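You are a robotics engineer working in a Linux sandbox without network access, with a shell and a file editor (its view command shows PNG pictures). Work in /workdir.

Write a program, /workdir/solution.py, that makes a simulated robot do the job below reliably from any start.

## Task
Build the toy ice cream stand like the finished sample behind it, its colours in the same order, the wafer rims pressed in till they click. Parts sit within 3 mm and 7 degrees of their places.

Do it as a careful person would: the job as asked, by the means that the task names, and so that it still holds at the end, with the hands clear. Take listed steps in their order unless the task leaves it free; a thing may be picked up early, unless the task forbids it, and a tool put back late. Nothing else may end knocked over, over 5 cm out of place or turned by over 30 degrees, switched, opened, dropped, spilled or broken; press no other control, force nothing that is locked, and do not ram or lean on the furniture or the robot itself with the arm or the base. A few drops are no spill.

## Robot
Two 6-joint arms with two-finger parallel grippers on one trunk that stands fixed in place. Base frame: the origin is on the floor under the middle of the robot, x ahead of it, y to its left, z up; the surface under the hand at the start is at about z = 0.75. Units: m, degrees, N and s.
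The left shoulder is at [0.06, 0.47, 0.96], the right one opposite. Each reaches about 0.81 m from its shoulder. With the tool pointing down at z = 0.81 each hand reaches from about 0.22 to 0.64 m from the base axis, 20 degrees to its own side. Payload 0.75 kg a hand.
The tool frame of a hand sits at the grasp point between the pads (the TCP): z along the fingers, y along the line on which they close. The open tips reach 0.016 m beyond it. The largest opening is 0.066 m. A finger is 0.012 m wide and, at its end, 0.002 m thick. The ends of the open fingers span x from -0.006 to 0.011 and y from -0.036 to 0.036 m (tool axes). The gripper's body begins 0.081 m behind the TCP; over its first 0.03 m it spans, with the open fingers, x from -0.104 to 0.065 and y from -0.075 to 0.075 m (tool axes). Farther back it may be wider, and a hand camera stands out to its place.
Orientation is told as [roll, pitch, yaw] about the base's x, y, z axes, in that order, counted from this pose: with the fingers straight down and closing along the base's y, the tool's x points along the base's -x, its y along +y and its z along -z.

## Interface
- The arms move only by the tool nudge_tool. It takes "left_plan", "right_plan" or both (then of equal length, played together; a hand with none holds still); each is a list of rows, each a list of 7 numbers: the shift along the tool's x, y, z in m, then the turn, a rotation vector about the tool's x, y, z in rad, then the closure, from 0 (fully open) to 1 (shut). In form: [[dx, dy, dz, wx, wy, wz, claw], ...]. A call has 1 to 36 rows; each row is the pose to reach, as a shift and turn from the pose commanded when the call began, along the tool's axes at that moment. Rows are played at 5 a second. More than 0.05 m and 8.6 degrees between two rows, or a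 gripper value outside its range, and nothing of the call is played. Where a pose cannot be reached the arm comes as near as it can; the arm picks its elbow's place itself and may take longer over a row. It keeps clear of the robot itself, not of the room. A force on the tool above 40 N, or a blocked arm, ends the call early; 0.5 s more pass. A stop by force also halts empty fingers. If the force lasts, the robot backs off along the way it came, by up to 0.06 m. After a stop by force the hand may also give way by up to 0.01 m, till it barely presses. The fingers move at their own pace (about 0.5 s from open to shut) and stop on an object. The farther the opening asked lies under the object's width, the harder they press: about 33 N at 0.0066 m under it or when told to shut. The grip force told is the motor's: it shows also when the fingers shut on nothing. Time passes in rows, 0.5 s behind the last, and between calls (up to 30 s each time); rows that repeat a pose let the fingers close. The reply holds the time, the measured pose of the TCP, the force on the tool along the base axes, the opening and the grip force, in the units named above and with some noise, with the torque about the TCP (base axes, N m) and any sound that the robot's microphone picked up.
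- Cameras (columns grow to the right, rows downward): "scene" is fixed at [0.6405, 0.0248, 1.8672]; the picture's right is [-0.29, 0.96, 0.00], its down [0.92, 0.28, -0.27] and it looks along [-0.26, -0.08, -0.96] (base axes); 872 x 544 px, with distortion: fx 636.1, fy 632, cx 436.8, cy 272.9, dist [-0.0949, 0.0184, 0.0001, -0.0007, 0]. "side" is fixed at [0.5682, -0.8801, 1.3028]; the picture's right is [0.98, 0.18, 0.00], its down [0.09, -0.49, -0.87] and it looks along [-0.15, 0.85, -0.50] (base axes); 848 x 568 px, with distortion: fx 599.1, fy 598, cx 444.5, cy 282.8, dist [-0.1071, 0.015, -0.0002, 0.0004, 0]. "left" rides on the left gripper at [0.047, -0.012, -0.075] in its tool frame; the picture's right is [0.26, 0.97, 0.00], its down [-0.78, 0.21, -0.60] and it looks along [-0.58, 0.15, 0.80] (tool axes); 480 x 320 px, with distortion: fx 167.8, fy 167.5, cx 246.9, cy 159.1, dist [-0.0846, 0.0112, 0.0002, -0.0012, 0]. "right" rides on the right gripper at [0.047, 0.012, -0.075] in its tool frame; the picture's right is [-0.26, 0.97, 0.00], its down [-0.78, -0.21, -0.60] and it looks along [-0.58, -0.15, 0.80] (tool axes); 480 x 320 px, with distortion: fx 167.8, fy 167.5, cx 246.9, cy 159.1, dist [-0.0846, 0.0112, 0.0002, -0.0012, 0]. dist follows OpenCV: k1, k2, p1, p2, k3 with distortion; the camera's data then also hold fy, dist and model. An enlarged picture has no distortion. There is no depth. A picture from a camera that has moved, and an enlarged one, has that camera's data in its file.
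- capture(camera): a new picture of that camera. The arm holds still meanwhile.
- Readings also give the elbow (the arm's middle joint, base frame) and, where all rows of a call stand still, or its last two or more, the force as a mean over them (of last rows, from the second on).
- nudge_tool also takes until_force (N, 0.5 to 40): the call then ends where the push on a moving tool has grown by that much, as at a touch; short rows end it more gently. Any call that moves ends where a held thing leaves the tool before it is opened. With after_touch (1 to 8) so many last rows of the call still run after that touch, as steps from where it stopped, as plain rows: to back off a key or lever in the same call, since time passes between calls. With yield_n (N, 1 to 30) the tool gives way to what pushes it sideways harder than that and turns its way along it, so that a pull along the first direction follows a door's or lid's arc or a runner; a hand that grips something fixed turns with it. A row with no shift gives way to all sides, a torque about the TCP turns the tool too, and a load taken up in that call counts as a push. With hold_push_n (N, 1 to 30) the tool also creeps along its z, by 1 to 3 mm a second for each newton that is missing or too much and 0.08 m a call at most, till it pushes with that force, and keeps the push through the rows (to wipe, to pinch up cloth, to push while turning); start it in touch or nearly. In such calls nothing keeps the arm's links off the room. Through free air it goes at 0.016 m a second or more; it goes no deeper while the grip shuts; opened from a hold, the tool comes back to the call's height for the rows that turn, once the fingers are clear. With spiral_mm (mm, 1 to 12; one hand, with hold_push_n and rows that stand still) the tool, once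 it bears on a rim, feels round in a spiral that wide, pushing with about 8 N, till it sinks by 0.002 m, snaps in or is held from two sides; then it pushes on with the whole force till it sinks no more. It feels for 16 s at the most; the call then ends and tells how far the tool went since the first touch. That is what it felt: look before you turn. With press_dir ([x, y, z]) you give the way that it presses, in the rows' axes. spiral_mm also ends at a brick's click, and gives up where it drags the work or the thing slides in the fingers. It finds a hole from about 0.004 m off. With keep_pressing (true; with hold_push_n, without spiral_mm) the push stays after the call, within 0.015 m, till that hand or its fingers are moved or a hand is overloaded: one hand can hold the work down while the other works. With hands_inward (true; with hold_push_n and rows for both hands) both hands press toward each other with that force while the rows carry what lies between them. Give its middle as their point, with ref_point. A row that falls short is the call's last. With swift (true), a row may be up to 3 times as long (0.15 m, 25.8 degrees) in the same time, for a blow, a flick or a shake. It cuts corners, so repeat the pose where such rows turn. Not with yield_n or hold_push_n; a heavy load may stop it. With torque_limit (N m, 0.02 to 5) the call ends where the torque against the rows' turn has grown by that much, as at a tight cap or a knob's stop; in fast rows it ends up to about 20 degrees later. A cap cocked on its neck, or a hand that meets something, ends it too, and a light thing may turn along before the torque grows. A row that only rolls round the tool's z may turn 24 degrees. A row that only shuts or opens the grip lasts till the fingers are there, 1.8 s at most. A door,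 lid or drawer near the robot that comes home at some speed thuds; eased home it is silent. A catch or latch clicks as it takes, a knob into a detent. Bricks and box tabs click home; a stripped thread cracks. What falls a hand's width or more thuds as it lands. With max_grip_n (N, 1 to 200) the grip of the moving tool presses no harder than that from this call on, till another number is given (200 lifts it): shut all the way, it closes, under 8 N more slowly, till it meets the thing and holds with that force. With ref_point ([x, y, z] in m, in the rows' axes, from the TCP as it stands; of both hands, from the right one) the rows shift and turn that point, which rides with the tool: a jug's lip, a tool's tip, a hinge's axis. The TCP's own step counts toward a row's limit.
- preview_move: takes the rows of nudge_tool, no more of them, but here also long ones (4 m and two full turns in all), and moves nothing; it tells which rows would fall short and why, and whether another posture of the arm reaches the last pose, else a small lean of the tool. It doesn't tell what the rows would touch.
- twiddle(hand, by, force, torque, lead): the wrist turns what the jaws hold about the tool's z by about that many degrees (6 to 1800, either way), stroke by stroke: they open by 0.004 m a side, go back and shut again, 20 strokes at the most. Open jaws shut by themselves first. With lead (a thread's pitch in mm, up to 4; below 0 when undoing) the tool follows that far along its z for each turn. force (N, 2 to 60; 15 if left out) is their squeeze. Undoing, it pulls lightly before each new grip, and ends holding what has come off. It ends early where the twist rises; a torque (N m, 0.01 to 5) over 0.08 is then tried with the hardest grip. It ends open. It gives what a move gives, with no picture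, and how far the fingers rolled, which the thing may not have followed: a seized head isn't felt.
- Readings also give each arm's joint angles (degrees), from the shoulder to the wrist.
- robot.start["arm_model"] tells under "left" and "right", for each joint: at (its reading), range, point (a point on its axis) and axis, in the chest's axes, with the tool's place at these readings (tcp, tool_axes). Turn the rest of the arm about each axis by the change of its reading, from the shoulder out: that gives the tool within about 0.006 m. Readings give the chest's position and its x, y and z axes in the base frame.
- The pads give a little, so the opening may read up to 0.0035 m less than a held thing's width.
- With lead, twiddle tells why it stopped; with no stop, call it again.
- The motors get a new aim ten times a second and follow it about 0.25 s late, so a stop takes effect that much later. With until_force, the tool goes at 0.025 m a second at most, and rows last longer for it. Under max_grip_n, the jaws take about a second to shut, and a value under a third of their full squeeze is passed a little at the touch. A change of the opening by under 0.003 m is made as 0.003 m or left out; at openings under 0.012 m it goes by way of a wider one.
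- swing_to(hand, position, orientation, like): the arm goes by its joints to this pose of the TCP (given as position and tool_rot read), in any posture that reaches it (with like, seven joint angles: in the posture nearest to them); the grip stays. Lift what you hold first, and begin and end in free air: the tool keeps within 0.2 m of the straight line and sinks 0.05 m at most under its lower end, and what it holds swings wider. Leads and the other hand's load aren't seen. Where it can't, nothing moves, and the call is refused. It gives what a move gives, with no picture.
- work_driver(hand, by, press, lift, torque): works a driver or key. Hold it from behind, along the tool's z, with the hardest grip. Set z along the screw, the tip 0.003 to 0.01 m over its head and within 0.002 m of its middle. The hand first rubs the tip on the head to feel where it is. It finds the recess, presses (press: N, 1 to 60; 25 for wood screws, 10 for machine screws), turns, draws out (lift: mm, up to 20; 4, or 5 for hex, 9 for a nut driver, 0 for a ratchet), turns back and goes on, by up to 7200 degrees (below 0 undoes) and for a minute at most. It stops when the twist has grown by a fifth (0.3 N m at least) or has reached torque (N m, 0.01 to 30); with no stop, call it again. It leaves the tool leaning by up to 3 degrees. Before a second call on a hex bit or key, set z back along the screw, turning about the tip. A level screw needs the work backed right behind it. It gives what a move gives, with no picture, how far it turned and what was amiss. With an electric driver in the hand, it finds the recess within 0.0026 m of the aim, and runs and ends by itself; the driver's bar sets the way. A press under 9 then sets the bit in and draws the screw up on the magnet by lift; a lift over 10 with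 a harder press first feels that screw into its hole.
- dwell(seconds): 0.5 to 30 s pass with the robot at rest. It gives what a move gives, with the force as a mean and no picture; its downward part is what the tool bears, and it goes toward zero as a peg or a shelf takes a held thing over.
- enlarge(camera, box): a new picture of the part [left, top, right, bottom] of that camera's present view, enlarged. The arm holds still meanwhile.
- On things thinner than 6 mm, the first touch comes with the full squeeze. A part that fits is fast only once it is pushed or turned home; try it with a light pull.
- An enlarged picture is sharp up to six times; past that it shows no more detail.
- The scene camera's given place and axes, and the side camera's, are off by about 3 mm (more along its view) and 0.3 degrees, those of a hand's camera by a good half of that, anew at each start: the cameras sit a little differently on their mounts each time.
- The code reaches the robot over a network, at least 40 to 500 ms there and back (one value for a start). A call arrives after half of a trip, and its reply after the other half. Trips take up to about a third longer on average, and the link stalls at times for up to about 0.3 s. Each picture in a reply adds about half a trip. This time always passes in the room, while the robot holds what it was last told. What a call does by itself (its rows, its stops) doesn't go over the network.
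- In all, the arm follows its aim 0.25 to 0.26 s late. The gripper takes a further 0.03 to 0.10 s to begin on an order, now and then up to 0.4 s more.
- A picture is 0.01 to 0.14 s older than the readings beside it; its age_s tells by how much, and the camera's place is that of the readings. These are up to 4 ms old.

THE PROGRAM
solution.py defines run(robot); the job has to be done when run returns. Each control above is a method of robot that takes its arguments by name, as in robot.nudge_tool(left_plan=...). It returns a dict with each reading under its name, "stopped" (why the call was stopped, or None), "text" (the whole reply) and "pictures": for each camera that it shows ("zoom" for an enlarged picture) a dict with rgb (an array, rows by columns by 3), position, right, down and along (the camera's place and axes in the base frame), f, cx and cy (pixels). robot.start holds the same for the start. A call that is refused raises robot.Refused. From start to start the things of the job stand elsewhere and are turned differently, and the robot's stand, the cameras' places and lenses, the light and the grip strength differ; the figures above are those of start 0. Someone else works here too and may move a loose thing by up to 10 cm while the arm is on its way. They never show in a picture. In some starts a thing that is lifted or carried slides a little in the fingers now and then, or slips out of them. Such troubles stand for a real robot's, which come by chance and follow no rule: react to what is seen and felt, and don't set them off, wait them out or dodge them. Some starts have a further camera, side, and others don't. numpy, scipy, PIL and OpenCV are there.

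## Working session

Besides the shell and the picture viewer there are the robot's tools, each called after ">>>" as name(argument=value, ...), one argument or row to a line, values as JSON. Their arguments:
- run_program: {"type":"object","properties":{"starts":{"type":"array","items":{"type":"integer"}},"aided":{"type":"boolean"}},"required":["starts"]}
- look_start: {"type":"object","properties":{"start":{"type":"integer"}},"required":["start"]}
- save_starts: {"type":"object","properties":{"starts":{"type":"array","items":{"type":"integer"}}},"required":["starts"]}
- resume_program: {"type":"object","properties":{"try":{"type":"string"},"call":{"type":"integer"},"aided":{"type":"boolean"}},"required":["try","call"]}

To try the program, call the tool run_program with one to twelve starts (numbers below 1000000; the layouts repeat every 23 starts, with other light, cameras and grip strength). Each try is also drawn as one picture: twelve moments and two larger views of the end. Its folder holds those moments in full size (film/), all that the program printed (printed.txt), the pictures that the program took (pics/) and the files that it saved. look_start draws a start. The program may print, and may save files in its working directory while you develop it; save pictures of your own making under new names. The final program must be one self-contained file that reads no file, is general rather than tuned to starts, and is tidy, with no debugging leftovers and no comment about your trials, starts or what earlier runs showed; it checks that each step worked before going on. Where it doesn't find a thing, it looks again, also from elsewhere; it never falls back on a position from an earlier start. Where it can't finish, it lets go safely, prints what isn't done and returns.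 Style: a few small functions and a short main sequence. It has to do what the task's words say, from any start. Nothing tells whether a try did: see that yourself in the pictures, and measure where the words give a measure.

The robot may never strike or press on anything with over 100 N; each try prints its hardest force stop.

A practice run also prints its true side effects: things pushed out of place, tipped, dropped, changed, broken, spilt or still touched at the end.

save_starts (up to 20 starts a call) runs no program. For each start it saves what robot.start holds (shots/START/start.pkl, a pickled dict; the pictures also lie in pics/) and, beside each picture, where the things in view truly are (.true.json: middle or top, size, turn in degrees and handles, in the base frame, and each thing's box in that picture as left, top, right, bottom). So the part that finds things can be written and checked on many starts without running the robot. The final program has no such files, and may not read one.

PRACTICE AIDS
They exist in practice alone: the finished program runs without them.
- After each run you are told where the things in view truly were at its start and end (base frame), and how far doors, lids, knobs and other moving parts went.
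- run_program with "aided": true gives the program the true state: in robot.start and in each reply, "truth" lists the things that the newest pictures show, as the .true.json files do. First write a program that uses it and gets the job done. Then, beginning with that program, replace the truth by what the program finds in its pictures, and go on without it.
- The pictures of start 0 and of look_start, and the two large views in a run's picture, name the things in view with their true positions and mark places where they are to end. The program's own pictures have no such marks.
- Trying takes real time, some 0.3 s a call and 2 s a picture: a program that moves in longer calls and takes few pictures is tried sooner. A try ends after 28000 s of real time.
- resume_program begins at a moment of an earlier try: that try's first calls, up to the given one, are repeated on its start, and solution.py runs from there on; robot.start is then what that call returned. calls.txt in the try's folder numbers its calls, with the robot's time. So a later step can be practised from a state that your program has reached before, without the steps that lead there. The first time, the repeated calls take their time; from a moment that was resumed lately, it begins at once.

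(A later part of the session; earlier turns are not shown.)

View /workdir/v/a.png

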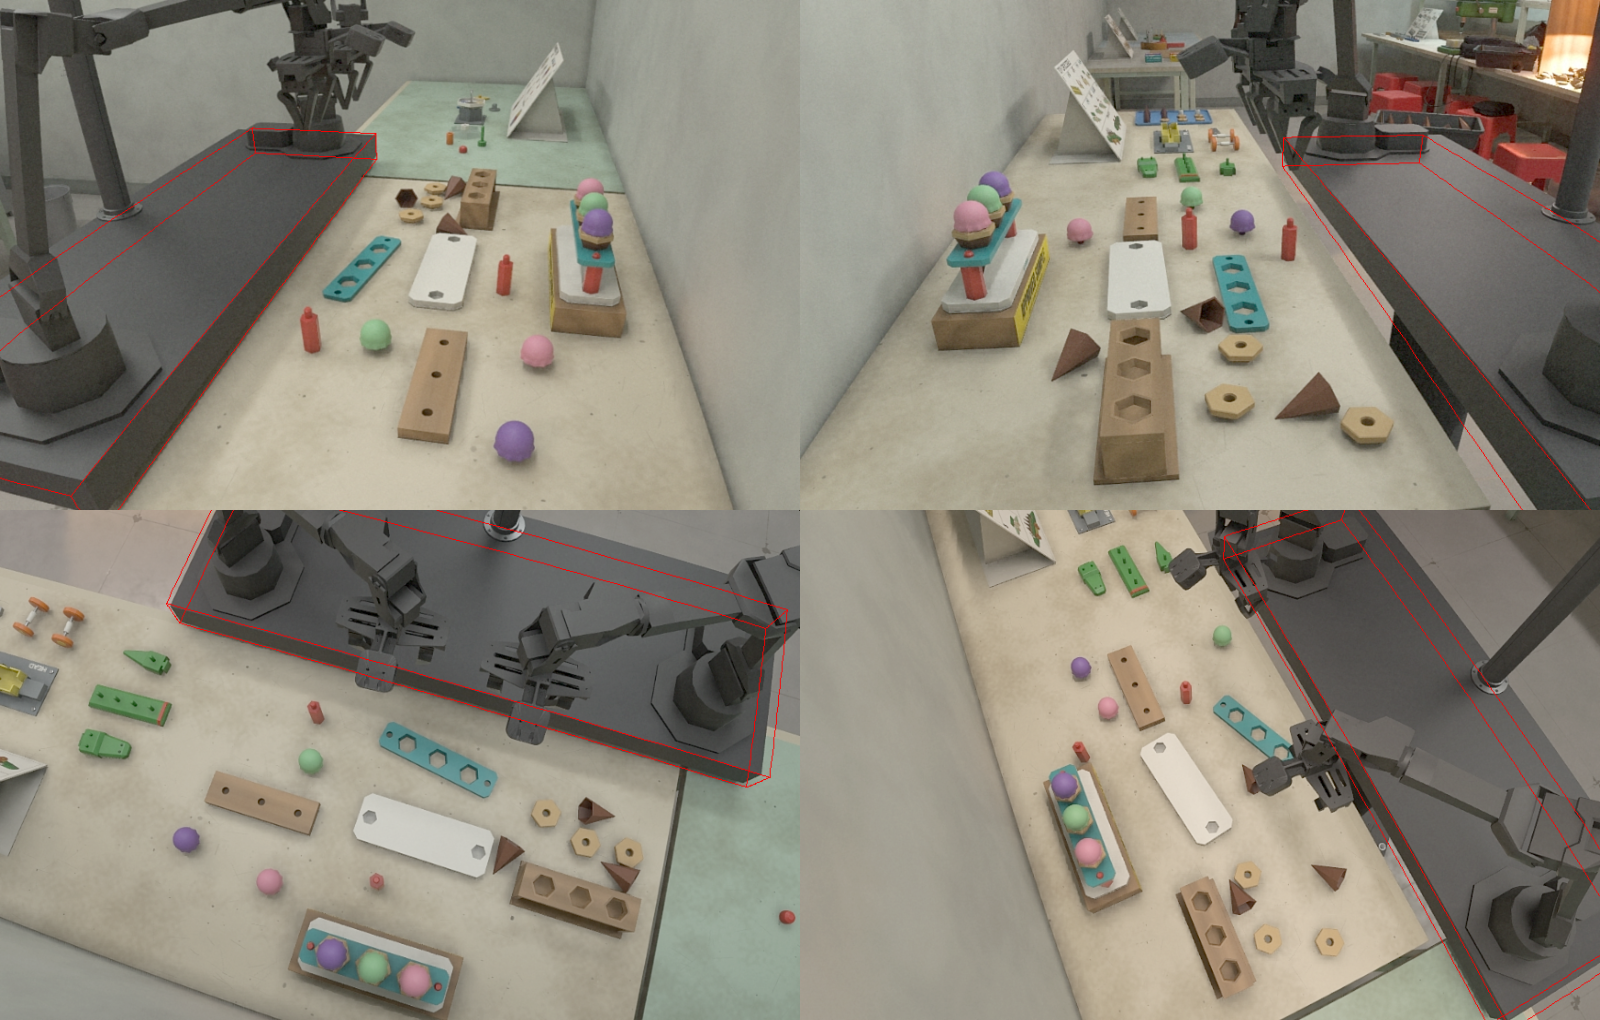

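```bash
cd /workdir; ls -la src tools dev; cat src/p1_geometry.py
```

```text
dev:
total 16
drwxr-xr-x  2 agent agent 4096 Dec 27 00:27 .
drwxr-xr-x 10 agent agent 4096 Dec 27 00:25 ..
-rw-r--r--  1 agent agent 1918 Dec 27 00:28 collect.py
-rw-r--r--  1 agent agent  916 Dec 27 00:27 jit.py

src:
total 108
drwxr-xr-x  3 agent agent  4096 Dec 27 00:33 .
drwxr-xr-x 10 agent agent  4096 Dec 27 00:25 ..
drwxr-xr-x  2 agent agent  4096 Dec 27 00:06 __pycache__
-rw-r--r--  1 agent agent  5114 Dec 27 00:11 geo0.py
-rw-r--r--  1 agent agent  3071 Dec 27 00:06 kin0.py
-rw-r--r--  1 agent agent 37772 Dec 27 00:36 lib.py
-rw-r--r--  1 agent agent  9806 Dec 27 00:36 p1_geometry.py
-rw-r--r--  1 agent agent 13155 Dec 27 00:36 p2_pictures.py
-rw-r--r--  1 agent agent  7106 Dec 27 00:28 p3_arm.py
-rw-r--r--  1 agent agent  7705 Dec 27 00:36 p4_finding.py

tools:
total 80
drwxr-xr-x  2 agent agent 4096 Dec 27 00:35 .
drwxr-xr-x 10 agent agent 4096 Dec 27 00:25 ..
-rw-r--r--  1 agent agent  256 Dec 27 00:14 build.py
-rw-r--r--  1 agent agent 4845 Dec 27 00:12 bundle.py
-rw-r--r--  1 agent agent 1257 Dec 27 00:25 calpose.py
-rw-r--r--  1 agent agent 1428 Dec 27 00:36 dbg.py
-rw-r--r--  1 agent agent 2854 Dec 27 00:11 dims.py
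-rw-r--r--  1 agent agent 2171 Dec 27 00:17 errfit.py
-rw-r--r--  1 agent agent 2037 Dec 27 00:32 fake.py
-rw-r--r--  1 agent agent 2072 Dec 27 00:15 handloc.py
-rw-r--r--  1 agent agent  622 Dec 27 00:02 mont.py
-rw-r--r--  1 agent agent 1258 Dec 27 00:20 plot.py
-rw-r--r--  1 agent agent 1337 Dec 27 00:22 sagfit.py
-rw-r--r--  1 agent agent 1525 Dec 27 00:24 sagfit2.py
-rw-r--r--  1 agent agent 2616 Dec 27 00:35 scoopfit.py
-rw-r--r--  1 agent agent  659 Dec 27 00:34 show.py
-rw-r--r--  1 agent agent  457 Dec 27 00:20 step2.py
-rw-r--r--  1 agent agent  781 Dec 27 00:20 stepresp.py
-rw-r--r--  1 agent agent 2098 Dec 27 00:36 t_survey.py
"""Builds the toy ice cream stand like the sample behind it.

The overhead camera finds the parts.  The hand cameras tell where a hand truly is and how a part
sits in its fingers, by fitting the parts' known outlines to the picture.  Every grasp is planned
together with its placement, so that the arm can reach both and touches nothing else.
"""
import copy
import itertools

import cv2
import numpy as np
from scipy.spatial.transform import Rotation

MM, DEG = 1e-3, np.pi / 180
TABLE = 0.75
UP = np.array([0.0, 0.0, 1.0])


class Failed(Exception):
    """A step did not work out."""


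# ---------------------------------------------------------------- poses

def norm(v):
    return np.linalg.norm(v, axis=-1)


def unit(v):
    return v / np.maximum(norm(v), 1e-12)[..., None]


def turn(vector):
    """Rotation matrices of rotation vectors."""
    vector = np.array(vector, float)
    return Rotation.from_rotvec(vector.reshape(-1, 3)).as_matrix().reshape(vector.shape + (3,))


def rx(angle):
    return turn(np.multiply.outer(angle, [1, 0, 0]))


def ry(angle):
    return turn(np.multiply.outer(angle, [0, 1, 0]))


def rz(angle):
    return turn(np.multiply.outer(angle, UP))


def pose(R=np.eye(3), p=(0, 0, 0)):
    T = np.zeros(np.broadcast_shapes(np.shape(R)[:-2], np.shape(p)[:-1]) + (4, 4))
    T[..., :3, :3], T[..., :3, 3], T[..., 3, 3] = R, p, 1
    return T


def shift(x=0.0, y=0.0, z=0.0):
    return pose(p=(x, y, z))


inv = np.linalg.inv


def apply(T, points):
    """Points moved by a pose, or by each of many poses."""
    return points @ np.swapaxes(T[..., :3, :3], -1, -2) + (T[..., None, :3, 3] if T.ndim > 2 else T[:3, 3])


def twist(x, pivot):
    """The motion that turns by x[3:] about the pivot and shifts by x[:3]."""
    R = turn(x[..., 3:])
    return pose(R, pivot + x[..., :3] - R @ pivot)


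def untwist(T, pivot):
    return np.r_[apply(T, pivot) - pivot, Rotation.from_matrix(T[:3, :3]).as_rotvec()]


def apart(A, B):
    """Distance and angle between two poses."""
    x = untwist(B @ inv(A), A[:3, 3])
    return norm(x[:3]), norm(x[3:])


def tilt_of(T):
    return np.arccos(np.clip(T[..., 2, 2], -1, 1))


def wrap(angle):
    return (angle + np.pi) % (2 * np.pi) - np.pi


# ---------------------------------------------------------------- shapes (sizes in mm)

def ring(n, radius, z, x=0):
    a = np.arange(n) * 2 * np.pi / n
    return np.c_[x + radius * np.cos(a), radius * np.sin(a), np.full(n, z)] * MM


def hexagon(flats, z, x=0):
    return ring(6, flats / np.sqrt(3), z, x)


def oblong(x0, x1, y0, y1, z):
    return np.array([(x1, y1, z), (x0, y1, z), (x0, y0, z), (x1, y0, z)]) * MM


def octagon(length, width, cut, z):
    a, b = length / 2, width / 2
    half = [(a, b - cut), (a - cut, b), (cut - a, b), (-a, b - cut)]
    return np.array([(s * x, s * y, z) for s in (1, -1) for x, y in half]) * MM


class Solid:
    """A convex body through a stack of outlines.  An edge is its two ends and two face normals."""

    def __init__(self, *outlines):
        V = np.array(outlines)
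        W = np.roll(V, -1, 1)
        side = unit(np.cross(W[1:] - V[:-1], V[1:] - W[:-1]))
        cap = np.broadcast_to(UP, V[:1].shape)
        faces = np.concatenate([-cap, side, cap])
        normals = np.vstack([-UP, side.reshape(-1, 3), UP])
        anchors = np.vstack([V[0, 0], V[:-1].reshape(-1, 3), V[-1, 0]])
        self.normals, self.offsets = normals, (normals * anchors).sum(1)
        self.corners = V.reshape(-1, 3)
        self.middle = self.corners.mean(0)
        self.radius = norm(self.corners - self.middle).max()
        self.edges = np.concatenate([np.stack([V, W, faces[:-1], faces[1:]], 2).reshape(-1, 4, 3),
                                     np.stack([V[:-1], V[1:], side, np.roll(side, 1, 1)], 2).reshape(-1, 4, 3)])

    def distance(self, points):
        return (points @ self.normals.T - self.offsets).max(-1)


def box(x0, x1, y0, y1, z0, z1):
    return Solid(oblong(x0, x1, y0, y1, z0), oblong(x0, x1, y0, y1, z1))


def lathe(n, *profile):
    return Solid(*[ring(n, radius, z) for radius, z in profile])


def hexagonal(*profile):
    return Solid(*[hexagon(flats, z) for flats, z in profile])


def hole_edges(outline):
    ends, up = np.roll(outline, -1, 0), np.broadcast_to(UP, outline.shape)
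    return np.stack([outline, ends, up, unit(np.cross(up, ends - outline))], 1)


class Shape:
    """Solids with holes in their top, and points along the edges that show in pictures."""

    def __init__(self, solids, holes=(), step=2.5, top_only=False):
        self.solids, self.holes = solids, holes
        self.corners = np.vstack([s.corners for s in solids])
        self.middle = (self.corners.min(0) + self.corners.max(0)) / 2
        self.radius = norm(self.corners - self.middle).max()
        E = np.concatenate([s.edges for s in solids] + [hole_edges(h) for h in holes])
        if top_only:
            E = E[E[:, :2, 2].min(1) > self.corners[:, 2].max() - 1e-5]
        counts = np.maximum(1, np.round(norm(E[:, 1] - E[:, 0]) / (step * MM))).astype(int)
        t = np.concatenate([(np.arange(n) + .5) / n for n in counts])[:, None]
        E = np.repeat(E, counts, 0)
        self.points, self.along = E[:, 0] * (1 - t) + E[:, 1] * t, unit(E[:, 1] - E[:, 0])
        self.faces = E[:, 2:]
        self.sharp = (E[:, 2] * E[:, 3]).sum(1) < .7
        self.skin = self.surface_points()

    def distance(self, points):
        return np.min([s.distance(points) for s in self.solids], 0)

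    def surface_points(self, cell=6 * MM):
        """Points about a cell apart all over the surface, for keeping clear of it."""
        low, high = self.corners.min(0), self.corners.max(0)
        grid = np.stack(np.meshgrid(*[np.linspace(a, b, int((b - a) / cell) + 2) for a, b in zip(low, high)]), -1)
        found = [self.corners]
        for solid in self.solids:
            P = grid.reshape(-1, 3)
            P = P[np.abs(solid.distance(P)) < cell * .7]
            for _ in range(3):
                gaps = P @ solid.normals.T - solid.offsets
                P = P - solid.normals[gaps.argmax(1)] * gaps.max(1)[:, None]
            found.append(P)
        P = np.vstack(found)
        return P[np.unique(np.round(P / (cell * .6)), axis=0, return_index=True)[1]]


SOCKET_X, CONE_X = 108, 68
SHAPES = {
    'base': Shape([Solid(octagon(260, 92, 12, 0), octagon(260, 92, 12, 16))],
                  [hexagon(25, 16, x) for x in (-SOCKET_X, SOCKET_X)], 4, top_only=True),
    'deck': Shape([Solid(octagon(244, 55.8, 8, 0), octagon(244, 55.8, 8, 10))],
                  [hexagon(36, 10, x) for x in (-CONE_X, 0, CONE_X)]
                  + [ring(16, 6.8, 10, x) for x in (-SOCKET_X, SOCKET_X)], 4),
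    'pillar': Shape([hexagonal((23.8, 0), (23.8, 63.2), (22.5, 63.9)), lathe(16, (6, 63.9), (6, 77), (4.05, 80))]),
    'cone': Shape([hexagonal((1.6, 0), (47.5, 69.5))], [hexagon(42, 69.5)]),
    'rim': Shape([hexagonal((34.8, 0), (41.6, 8.4)), hexagonal((50.9, 8.4), (50.9, 16), (49, 17))],
                 [ring(16, 8.5, 17)]),
    'scoop': Shape([lathe(24, *[(22.85 * np.cos(a), 28.9 + 22.85 * np.sin(a)) for a in np.arange(-24, 90, 12) * DEG]),
                    lathe(22, *[(np.tile([r + tooth, r - tooth], 11), z)
                                for r, tooth, z in ((21.1, 1, 14.05), (23.5, 1.15, 17), (23.3, .8, 23), (22, 0, 26))]),
                    lathe(16, (4.55, 0), (6.35, 2), (6.35, 14.05))], step=3),
    'rack': Shape([box(-108, 108, -28, 28, 56, 66), box(-108, 108, -42, 42, 0, 6),
                   box(-108, -98, -28, 28, 6, 56), box(98, 108, -28, 28, 6, 56)],
                  [hexagon(36, 66, x) for x in (-CONE_X, 0, CONE_X)], 5),
    'board': Shape([box(-108, 108, -32, 32, 0, 19)], [ring(16, 7, 19, x) for x in (-CONE_X, 0, CONE_X)], 5),
    'plinth': Shape([box(-145, 145, -55, 55, 0, 50)], step=6),
}


def hand_shape(gap):
    """The gripper in its tool frame, with the fingertips this far apart."""
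    g = gap / MM / 2
    sections = [(-70, -24, 29, 8.2, 26), (-48, -23, 29, 6.1, 25.5), (-20, -13.5, 19, 3.5, 17.5), (16.5, -.5, 10.3, 0, 1.5)]
    fingers = [Solid(*[oblong(x0, x1, *sorted((s * (g + y0), s * (g + y1))), z) for z, x0, x1, y0, y1 in sections])
               for s in (1, -1)]
    return fingers + [box(-20, 20, -75, 75, -96, -69), box(-34, 30, -60, 60, -100, -90), box(20, 65, -25, 25, -92, -65),
                      box(-109, -30, -24, 24, -138, -90), box(-35, 25, -35, 35, -225, -96)]


class Thing:
    def __init__(self, kind, T, colour=None):
        self.kind, self.T, self.shape = kind, T, SHAPES[kind]
        self.colour = colour or COLOUR_OF[kind]

    @property
    def middle(self):
        return apply(self.T, self.shape.middle)

    def at(self, T):
        return Thing(self.kind, T, self.colour)


COLOUR_OF = {'base': 'white', 'deck': 'teal', 'pillar': 'red', 'cone': 'brown', 'rim': 'tan',
             'rack': 'wood', 'board': 'wood', 'plinth': 'wood'}
FLAVOURS = ('pink', 'green', 'purple')

# Where each part belongs, in the frame of the base.
PILLAR_Z, DECK_Z, CONE_Z, RIM_Z, SCOOP_Z = np.array([4, 68, 26, 87.1, 89.7]) * MM


def place_of(kind, slot):
    across = {'pillar': SOCKET_X, 'deck': 0}.get(kind, CONE_X) * slot * MM
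    return shift(across, 0, {'pillar': PILLAR_Z, 'deck': DECK_Z, 'cone': CONE_Z, 'rim': RIM_Z, 'scoop': SCOOP_Z}[kind])


def sample_things(T, flavours=('any',) * 3):
    """The finished stand on its plinth."""
    base = T @ shift(z=50 * MM)
    things = [Thing('plinth', T), Thing('base', base)]
    things += [Thing(kind, base @ place_of(kind, slot)) for kind, slots in
               (('pillar', (-1, 1)), ('deck', (0,)), ('cone', (-1, 0, 1)), ('rim', (-1, 0, 1))) for slot in slots]
    return things + [Thing('scoop', base @ place_of('scoop', slot), f) for slot, f in zip((-1, 0, 1), flavours)]
```

```bash
cd /workdir; cat src/p2_pictures.py src/p3_arm.py
```

```text
# ---------------------------------------------------------------- pictures

# log(red/green), log(blue/green) and log brightness against the table's; spread of the brightness below and above
PALETTE = {
    'table': (0, 0, 0, .6, .15), 'shade': (-.03, .1, -1.2, .7, .5), 'mat': (-.24, .03, -.1, .5, .3),
    'white': (-.05, .1, .25, .12, .3), 'teal': (-.8, .17, -.5, .6, .4), 'red': (.95, -.03, -.85, .6, .4),
    'brown': (.42, -.15, -1.1, 1., .25), 'tan': (.15, -.27, -.18, .3, .25), 'wood': (.2, -.19, -.55, .6, .17),
    'pink': (.46, .3, -.15, .6, .3), 'green': (-.45, -.24, -.25, .45, .3), 'purple': (.24, .73, -.45, .6, .4),
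    'toy': (-.66, -.52, -.8, .6, .3), 'yellow': (.08, -1.1, -.5, .6, .4),
}
BACKGROUND = ('table', 'shade', 'mat')


def kindred(colour):
    return {'tan': ('tan', 'wood'), 'wood': ('tan', 'wood'), 'any': FLAVOURS}.get(colour, (colour,))


def colour_shares(rgb, table):
    """For each pixel, how likely it is to be of each colour of the palette."""
    rel = np.log(rgb + 3) - np.log(table + 3).astype(np.float32)
    u, v, bright = rel[..., 0] - rel[..., 1], rel[..., 2] - rel[..., 1], rel.mean(-1)
    grain = .035 + 1.2 / (rgb.mean(-1) + 8)
    odds = {}
    for name, (cu, cv, level, below, above) in PALETTE.items():
        size = float(np.hypot(cu, cv))
        a, b = (cu / size, cv / size) if size else (1, 0)
        along, across = grain + .2 * size, grain + .07 * size
        far = (((u - cu) * a + (v - cv) * b) / along) ** 2 + (((v - cv) * a - (u - cu) * b) / across) ** 2
        far += ((bright - level) / np.where(bright < level, np.float32(below), np.float32(above))) ** 2
        odds[name] = (1 + far / 8) ** -5.5 / (along * across * (below + above))
    total = sum(odds.values())
    return {name: share / total for name, share in odds.items()}


class View:
    """A picture with its camera.  T is the camera's pose; blind is a mask of what the fingers hide."""

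    def __init__(self, picture, T=None, table=None):
        self.rgb = picture['rgb'].astype(np.float32)
        self.size = np.array(self.rgb.shape[1::-1])
        U, _, Vt = np.linalg.svd(np.c_[picture['right'], picture['down'], picture['along']])
        self.T = pose(U @ Vt, picture['position']) if T is None else T
        self.focal = np.array([picture['f'], picture.get('fy', picture['f'])])
        self.centre = np.array([picture['cx'], picture['cy']])
        self.dist = np.array(picture.get('dist', np.zeros(5)), float)
        self.table, self.blind, self.memory = table, np.zeros(self.rgb.shape[:2], np.uint8), {}

    @property
    def eye(self):
        return self.T[:3, 3]

    def project(self, points):
        Q = (points - self.eye) @ self.T[:3, :3]
        depth = np.maximum(Q[..., 2], 1e-3)
        x, y = np.clip(Q[..., 0] / depth, -3, 3), np.clip(Q[..., 1] / depth, -3, 3)
        r = x * x + y * y
        k1, k2, p1, p2, _ = self.dist
        k = 1 + k1 * r + k2 * r * r
        bent = np.stack([x * k + 2 * p1 * x * y + p2 * (r + 2 * x * x), y * k + p1 * (r + 2 * y * y) + 2 * p2 * x * y], -1)
        return bent * self.focal + self.centre

    def ground(self, pixels, z):
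        """The points at height z that these pixels show."""
        flat = (np.reshape(pixels, (-1, 1, 2)) - self.centre) / self.focal
        flat = cv2.undistortPoints(flat, np.eye(3), self.dist)[:, 0]
        rays = np.c_[flat, np.ones(len(flat))] @ self.T[:3, :3].T
        return self.eye + rays * ((z - self.eye[2]) / rays[:, 2])[:, None]

    def shows(self, pixels, margin=3):
        inside = ((pixels > margin) & (pixels < self.size - 1 - margin)).all(-1)
        return inside & (self.lookup(self.blind, pixels) == 0)

    def lookup(self, image, pixels):
        index = np.clip(np.round(pixels), 0, self.size - 1).astype(int)
        return image[index[..., 1], index[..., 0]]

    def scale(self, point):
        """Pixels to the metre at this point."""
        return self.focal[0] / norm(point - self.eye)

    def share(self, *colours):
        """How likely each pixel is to be of one of these colours."""
        if 'shares' not in self.memory:
            self.memory['shares'] = colour_shares(cv2.GaussianBlur(self.rgb, (0, 0), .7), self.table)
        if colours not in self.memory:
            self.memory[colours] = sum(self.memory['shares'][colour] for colour in colours)
        return self.memory[colours]

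    def around(self, pixel, factor, size):
        """A smaller view, scaled by factor, with this pixel in its middle."""
        part = copy.copy(self)
        part.size = np.array(size)
        offset = part.size // 2 - pixel * factor
        part.focal, part.centre = self.focal * factor, self.centre * factor + offset
        part.blind = np.zeros(part.size[::-1], np.uint8)
        return part

    def table_colour(self, things=()):
        """The colour of the bare table top in this picture, or None if little of it shows."""
        grid = np.stack(np.meshgrid(np.arange(.26, .7, .012), np.arange(-.42, .42, .012), [TABLE]), -1).reshape(-1, 3)
        pixels = self.project(grid)
        colours = self.lookup(self.rgb, pixels[self.shows(pixels) & ~hidden(grid, self.eye, things, .01)])
        if len(colours) < 150:
            return None
        return np.median(colours[colours[:, 1] > np.percentile(colours[:, 1], 35)], 0)

    def paint(self, solids, T, mask=None):
        """The mask of what these solids cover."""
        mask = np.zeros_like(self.blind) if mask is None else mask
        for solid in solids:
            points = apply(T, np.linspace(solid.edges[:, 0], solid.edges[:, 1], 4).reshape(-1, 3))
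            points = points[(points - self.eye) @ self.T[:3, 2] > .005]
            if len(points):
                cv2.fillConvexPoly(mask, cv2.convexHull(np.round(self.project(points) * 4).astype(np.int32)), 1, shift=2)
        return mask


def hidden(points, eye, things, grow=0.0):
    """Which of the points lie behind one of the things."""
    out = np.zeros(len(points), bool)
    for thing in things:
        back = inv(thing.T)
        P = apply(back, points)
        rays = apply(back, eye) - P
        length, rays = norm(rays), unit(rays)
        for solid in thing.shape.solids:
            nearest = P + rays * np.clip(((solid.middle - P) * rays).sum(1), 0, length)[:, None]
            i = np.flatnonzero(norm(nearest - solid.middle) < solid.radius + grow)
            if len(i):
                slope = rays[i] @ solid.normals.T
                t = (solid.offsets + grow - P[i] @ solid.normals.T) / np.where(np.abs(slope) < 1e-9, 1e-9, slope)
                out[i] |= np.where(slope < 0, t, 0).max(1) < np.minimum(np.where(slope >= 0, t, 9).min(1), length[i])
    return out


class Outline:
    """The edge points of a thing that a view should show: each with its pixel, its outward normal
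    in the picture, and whether it borders on the background (else it is a crease)."""

    def __init__(self, thing, view, others=()):
        shape, R = thing.shape, thing.T[:3, :3]
        facing = (unit(apply(inv(thing.T), view.eye) - shape.points)[:, None] * shape.faces).sum(2)
        turning = facing.prod(1) < 0
        i = np.flatnonzero(turning | (shape.sharp & (facing.min(1) > .2)))
        i = i[view.shows(view.project(apply(thing.T, shape.points[i])))]
        points = apply(thing.T, shape.points[i])
        seen = ~hidden(points, view.eye, [thing], -.2 * MM) & ~hidden(points, view.eye, others, .7 * MM)
        i, self.points = i[seen], points[seen]
        self.pixels = view.project(self.points)
        along = view.project(self.points + shape.along[i] @ R.T * 1e-4) - self.pixels
        self.length = np.clip(norm(along) / 1e-4 / view.scale(self.points), 0, 1)
        outward = view.project(self.points + shape.faces[i].sum(1) @ R.T * 1e-4) - self.pixels
        normals = unit(along)[:, ::-1] * [1, -1]
        self.normals = normals * np.where((outward * normals).sum(1) < 0, -1, 1)[:, None]
        beyond = self.points + unit(self.points - view.eye) * .15
        before_itself = hidden(beyond + unit(shape.faces[i].sum(1) @ R.T) * 2 * MM, view.eye, [thing])
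        self.border = turning[i] & ~before_itself
        self.colours = ('red', 'brown') if thing.colour == 'red' else kindred(thing.colour)
        if thing.kind == 'base':
            self.border[:] = True

    def measure(self, view, reach):
        """How far along each normal the edge truly lies, and how clearly it shows (0 to 1)."""
        steps = np.arange(-reach - 2.5, reach + 2.6, .5)
        sideways = self.normals[:, ::-1] * [1, -1]
        lines = (self.pixels[:, None] + steps[:, None] * self.normals[:, None]).astype(np.float32)

        def read(image, side=0):
            return cv2.remap(image, lines + side * sideways[:, None].astype(np.float32), None, cv2.INTER_LINEAR,
                             borderMode=cv2.BORDER_REPLICATE)

        profile = sum(read(view.rgb, side) for side in (-1, 0, 1)) / 3
        slope = norm(profile[:, 5:-2] - profile[:, 2:-5])
        own = read(view.share(*self.colours))
        inner, outer = np.maximum(own[:, :-7], own[:, 1:-6]), np.minimum(own[:, 7:], own[:, 6:-1])
        fitting = np.where(self.border[:, None], inner * (1 - .85 * outer), .5 * np.maximum(inner, outer) * (reach < 4))
        places = (steps[3:-4] + steps[4:-3]) / 2
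        left, mid, right = slope[:, :-2], slope[:, 1:-1], slope[:, 2:]
        clear = (mid >= np.maximum(left, right)) * (fitting[:, 1:-1] * mid ** 2 / (mid ** 2 + 12 ** 2))
        best = (clear * np.exp(-.5 * (places[1:-1] / (reach + 1)) ** 2) * mid ** .3).argmax(1)
        left, mid, right, clear = (a[np.arange(len(a)), best] for a in (left, mid, right, clear))
        return places[1:-1][best] + .25 * (left - right) / np.minimum(left - 2 * mid + right, -1e-6) * (clear > 0), clear


def align(things, views, pivot, spread, others=(), reaches=(6, 4, 3, 2, 1.5), start=np.eye(4)):
    """The motion that lays the things' edges on those in the views.

    spread says how far it is expected to go, along and about each axis.  Also returned: the share of
    the border that was found in place, the number of such points, and the information on the motion."""
    prior = np.diag(1 / np.square(spread))
    motion, found, expected, info = start, 0, 0, np.zeros((6, 6))
    for reach in reaches:
        moved = [t.at(motion @ t.T) for t in things]
        rows = []
        for view in views:
            for thing in moved:
                line = Outline(thing, view, [t for t in moved if t is not thing] + list(others))
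                if len(line.points):
                    nudged = view.project(apply(twist(np.eye(6) * 1e-5, pivot), line.points))
                    slopes = ((nudged - line.pixels) * line.normals).sum(2).T / 1e-5
                    offsets, clear = line.measure(view, reach)
                    density = np.clip(view.scale(line.points) * line.length * MM, .05, 1)
                    rows.append(np.c_[slopes, offsets, clear * density, line.border, clear])
        if not rows:
            break
        rows = np.vstack(rows)
        J, offsets, weights, border, clear = rows[:, :6], *rows[:, 6:].T
        x, so_far = np.zeros(6), untwist(motion, pivot)
        for width in (reach, reach * .6, reach * .4, reach * .4):
            w = weights / (1 + ((offsets - J @ x) / width) ** 2) ** 2 / (.5 + .15 * reach) ** 2
            info = J.T @ (J * w[:, None])
            x = np.linalg.solve(info + prior, J.T @ (w * offsets) - prior @ so_far)
        motion = twist(x, pivot) @ motion
        found, expected = (border * (clear > .15) * (np.abs(offsets - J @ x) < 1.2)).sum(), border.sum()
    return motion, found / max(expected, 1), found, info


def rough_align(things, view, pivot, spread, others=(), rounds=4, tries=600):
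    """A first guess for align where the things may be far off: the motion, among many drawn from
    the spread, that puts their colours inside their outlines and other colours outside."""
    rng = np.random.default_rng(0)
    best, width = np.zeros(6), np.array(spread, float)
    for _ in range(rounds):
        moved = [t.at(twist(best, pivot) @ t.T) for t in things]
        draws = best + np.vstack([np.zeros(6), rng.normal(size=(tries, 6)) * width])
        motions = twist(draws, pivot) @ inv(twist(best, pivot))
        score = -.3 * np.square(draws / spread).sum(1)
        for thing in moved:
            line = Outline(thing, view, [t for t in moved if t is not thing] + list(others))
            i = np.flatnonzero(line.border)
            i = i[::len(i) // 50 + 1]
            if len(i):
                blur = np.clip(norm(width[:3]) * view.scale(thing.middle) * .15 + norm(width[3:]) * 12, 1, 5)
                own = cv2.GaussianBlur(view.share(*line.colours), (0, 0), blur)
                pixels, step = view.project(apply(motions, line.points[i])), line.normals[i] * (1 + blur)
                gain = view.lookup(own, pixels - step) - view.lookup(own, pixels + step)
                score += (gain * view.shows(pixels)).sum(1)
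        elite = draws[np.argsort(-score)[:12]]
        best, width = elite[0], np.maximum(elite.std(0) * .6, width * .4)
    return twist(best, pivot)


# ---------------------------------------------------------------- arms

UPPER, FORE, HAND, BEND = .3058, .3, .19975, 78.775 * DEG
HAND_TO_TOOL = np.array([[0, 0, 1.], [0, 1, 0], [-1, 0, 0]])
DOWN = np.diag([-1., 1, -1])
SIDES = {'left': 1, 'right': -1}
OPENING = 66 * MM
# The joints, here: waist, shoulder, elbow, forearm roll, wrist pitch, wrist roll.
LOW, HIGH = np.array([[-150, -85, 26, -150, 10, -170], [150, 66, 165, 150, 120, 170]]) * DEG
PLAY = np.array([.29, .47, .41, .1, .12, .15]) * DEG   # how far friction leaves each behind its aim
GIVE = np.array([0, .77, .71, 6.3, 3.3, 0]) * DEG      # how far each gives to the arm's weight


def links(q):
    """Elbow, wrist and tool pose, from the shoulder."""
    q = np.moveaxis(q, -1, 0)
    waist = rz(q[0])
    elbow = (waist @ ry(q[1] - BEND))[..., 0] * UPPER
    forearm = waist @ ry(q[1] + q[2] - np.pi / 2)
    wrist = elbow + forearm[..., 0] * FORE
    hand = forearm @ rx(q[3]) @ ry(q[4]) @ rx(q[5])
    return elbow, wrist, pose(hand @ HAND_TO_TOOL, wrist + hand[..., 0] * HAND)


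def forward(q):
    return links(q)[2]


def backward(T):
    """The joint angles for tool poses; not a number where the arm is too short."""
    x, y, z = np.moveaxis(T[..., :3, 3] - HAND * T[..., :3, 2], -1, 0)
    c = (x * x + y * y + z * z - UPPER ** 2 - FORE ** 2) / (2 * UPPER * FORE)
    bend = np.arccos(np.where(np.abs(c) < 1, c, np.nan))
    rise = np.arctan2(z, np.hypot(x, y)) + np.arctan2(FORE * np.sin(bend), UPPER + FORE * c)
    waist = np.arctan2(y, x)
    M = np.swapaxes(rz(waist) @ ry(np.nan_to_num(bend - rise)), -1, -2) @ T[..., :3, :3] @ HAND_TO_TOOL.T
    return np.stack([waist, BEND - rise, np.pi / 2 - BEND + bend, np.arctan2(M[..., 1, 0], -M[..., 2, 0]),
                     np.arccos(np.clip(M[..., 0, 0], -1, 1)), np.arctan2(M[..., 0, 1], M[..., 0, 2])], -1)


def in_range(q):
    return ((q > LOW) & (q < HIGH)).all(-1)


def sag(q):
    """By how much the aim of each joint has to lead it to bear the arm's weight."""
    elbow, wrist, T = links(q[..., None, :] + np.vstack([np.eye(6) * 1e-5, np.zeros(6)]))
    height = elbow[..., 2] / UPPER + .73 * (wrist - elbow)[..., 2] / FORE + .09 * T[..., 2, 2]
    return GIVE * (height[..., :6] - height[..., 6:]) / 1e-5


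def between(A, B, step, turn_step=5 * DEG):
    """Poses on the straight way from A to B, ending with B."""
    x = untwist(B @ inv(A), A[:3, 3])
    n = int(np.ceil(max(norm(x[:3]) / step, norm(x[3:]) / turn_step, 1)))
    return twist(np.outer(np.arange(1, n + 1) / n, x), A[:3, 3]) @ A


def joint_line(a, b):
    """Joint angles on the straight way from a to b, close enough for one row each."""
    fine = np.linspace(a, b, 200)
    T = forward(fine)
    shifts = norm(np.diff(T[:, :3, 3], axis=0)) / .03
    turns = norm(np.diff(T[:, :3, :3], axis=0).reshape(-1, 9)) / np.sqrt(2) / (6.5 * DEG)
    rows = np.r_[0, np.cumsum(np.maximum(np.maximum(shifts, turns), np.abs(b - a).max() / 200 / (8 * DEG)) + 1e-9)]
    marks = np.linspace(0, rows[-1], int(rows[-1]) + 2)[1:]
    return a + np.outer(np.interp(marks, rows, np.linspace(0, 1, 200)), b - a)


class Arm:
    """One arm.  errors holds what its readings are off by: the joints' zeros, its stand, its camera's mount."""

    SPREAD = np.r_[[2 * DEG] * 6, [.006, .006, .003], [.4 * DEG] * 3, [.0013, .0013, .0035], [.25 * DEG] * 3]

    def __init__(self, robot, name):
        self.robot, self.name, self.side = robot, name, SIDES[name]
        self.shoulder = np.array([.06, .47 * self.side, .96])
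        self.errors, self.claw = np.zeros(18), 0.0
        self.read(robot.start)
        self.aim = self.q + sag(self.q)
        self.mount = inv(self.T) @ View(robot.start['pictures'][name]).T

    def read(self, reply):
        self.reply, self.gap = reply, reply[self.name + '_finger_gap']
        self.q = np.radians(reply[self.name + '_joint angles'])[[0, 1, 3, 4, 5, 6]] * self.mirror(-self.side)
        R = Rotation.from_euler('xyz', reply[self.name + '_tool_rot'], degrees=True).as_matrix() @ DOWN
        self.read_pose(pose(R, reply[self.name + '_position']))

    def read_pose(self, T):
        """The pose is read more finely than the joints are."""
        q = backward(shift(*-self.shoulder) @ T)
        if np.abs(q - self.q).max() < 2 * DEG:
            self.q = q

    @staticmethod
    def mirror(side):
        return np.array([side, 1, 1, side, 1, side])

    def stand(self, errors):
        return shift(*self.shoulder) @ twist(errors[6:12], np.zeros(3))

    def tool_at(self, q, errors=None):
        errors = self.errors if errors is None else errors
        return self.stand(errors) @ forward(q + errors[:6])

    def camera_at(self, q, errors=None):
        errors = self.errors if errors is None else errors
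        return self.tool_at(q, errors) @ self.mount @ twist(errors[12:], np.zeros(3))

    @property
    def T(self):
        return self.tool_at(self.q)

    def joints(self, T):
        return backward(inv(self.stand(self.errors)) @ T) - self.errors[:6]

    def play(self, aims, **options):
        """Sends the joints' aims as rows.  Tells why the call ended early, if it did."""
        rows = [[*untwist(T, np.zeros(3)).tolist(), self.claw] for T in inv(forward(self.aim)) @ forward(aims)]
        self.read(self.robot.nudge_tool(**{self.name + '_plan': rows}, **options))
        rest = self.q + sag(self.q)
        self.aim = np.clip(aims[-1], rest - 1.2 * PLAY, rest + 1.2 * PLAY)
        return self.reply['stopped']

    def follow(self, path, **options):
        """Goes through these joint angles, leading each joint by what weight and friction take."""
        if not np.isfinite(path).all():
            raise Failed('out of reach')
        for first in range(0, len(path), 36):
            part, before = path[first:first + 36], self.q
            slack, leads = np.clip((self.aim - self.q - sag(self.q)) / PLAY, -1, 1) * (len(path) > 1), []
            for step in np.diff([self.q, *part], axis=0):
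                slack = np.clip(slack + step / (.12 * DEG), -1, 1)
                leads.append(PLAY * slack)
            stopped = self.play(part + sag(part) + leads, **options)
            if stopped:
                return stopped
            slid = (np.abs(slack) == 1) & (np.abs(self.q - before) > .15 * DEG)
            self.aim += slid * .7 * (self.q + sag(self.q) + PLAY * slack - self.aim)
        return None

    def move(self, T, step=.02, **options):
        return self.follow(self.joints(between(self.T, T, step)), **options)

    def settle(self, T, within=1 * MM, point=np.zeros(3), tries=6):
        """Corrects the pose till this point of the tool is where it would be at T."""
        for _ in range(tries):
            if norm(apply(T, point) - apply(self.T, point)) < within and apart(T, self.T)[1] < .8 * DEG:
                return True
            self.move(T)
        return False

    def grip(self, gap, **options):
        self.claw = float(np.clip(1 - gap / OPENING, 0, 1))
        rows = [[0, 0, 0, 0, 0, 0, self.claw]] * 2
        self.read(self.robot.nudge_tool(**{self.name + '_plan': rows}, **options))
```

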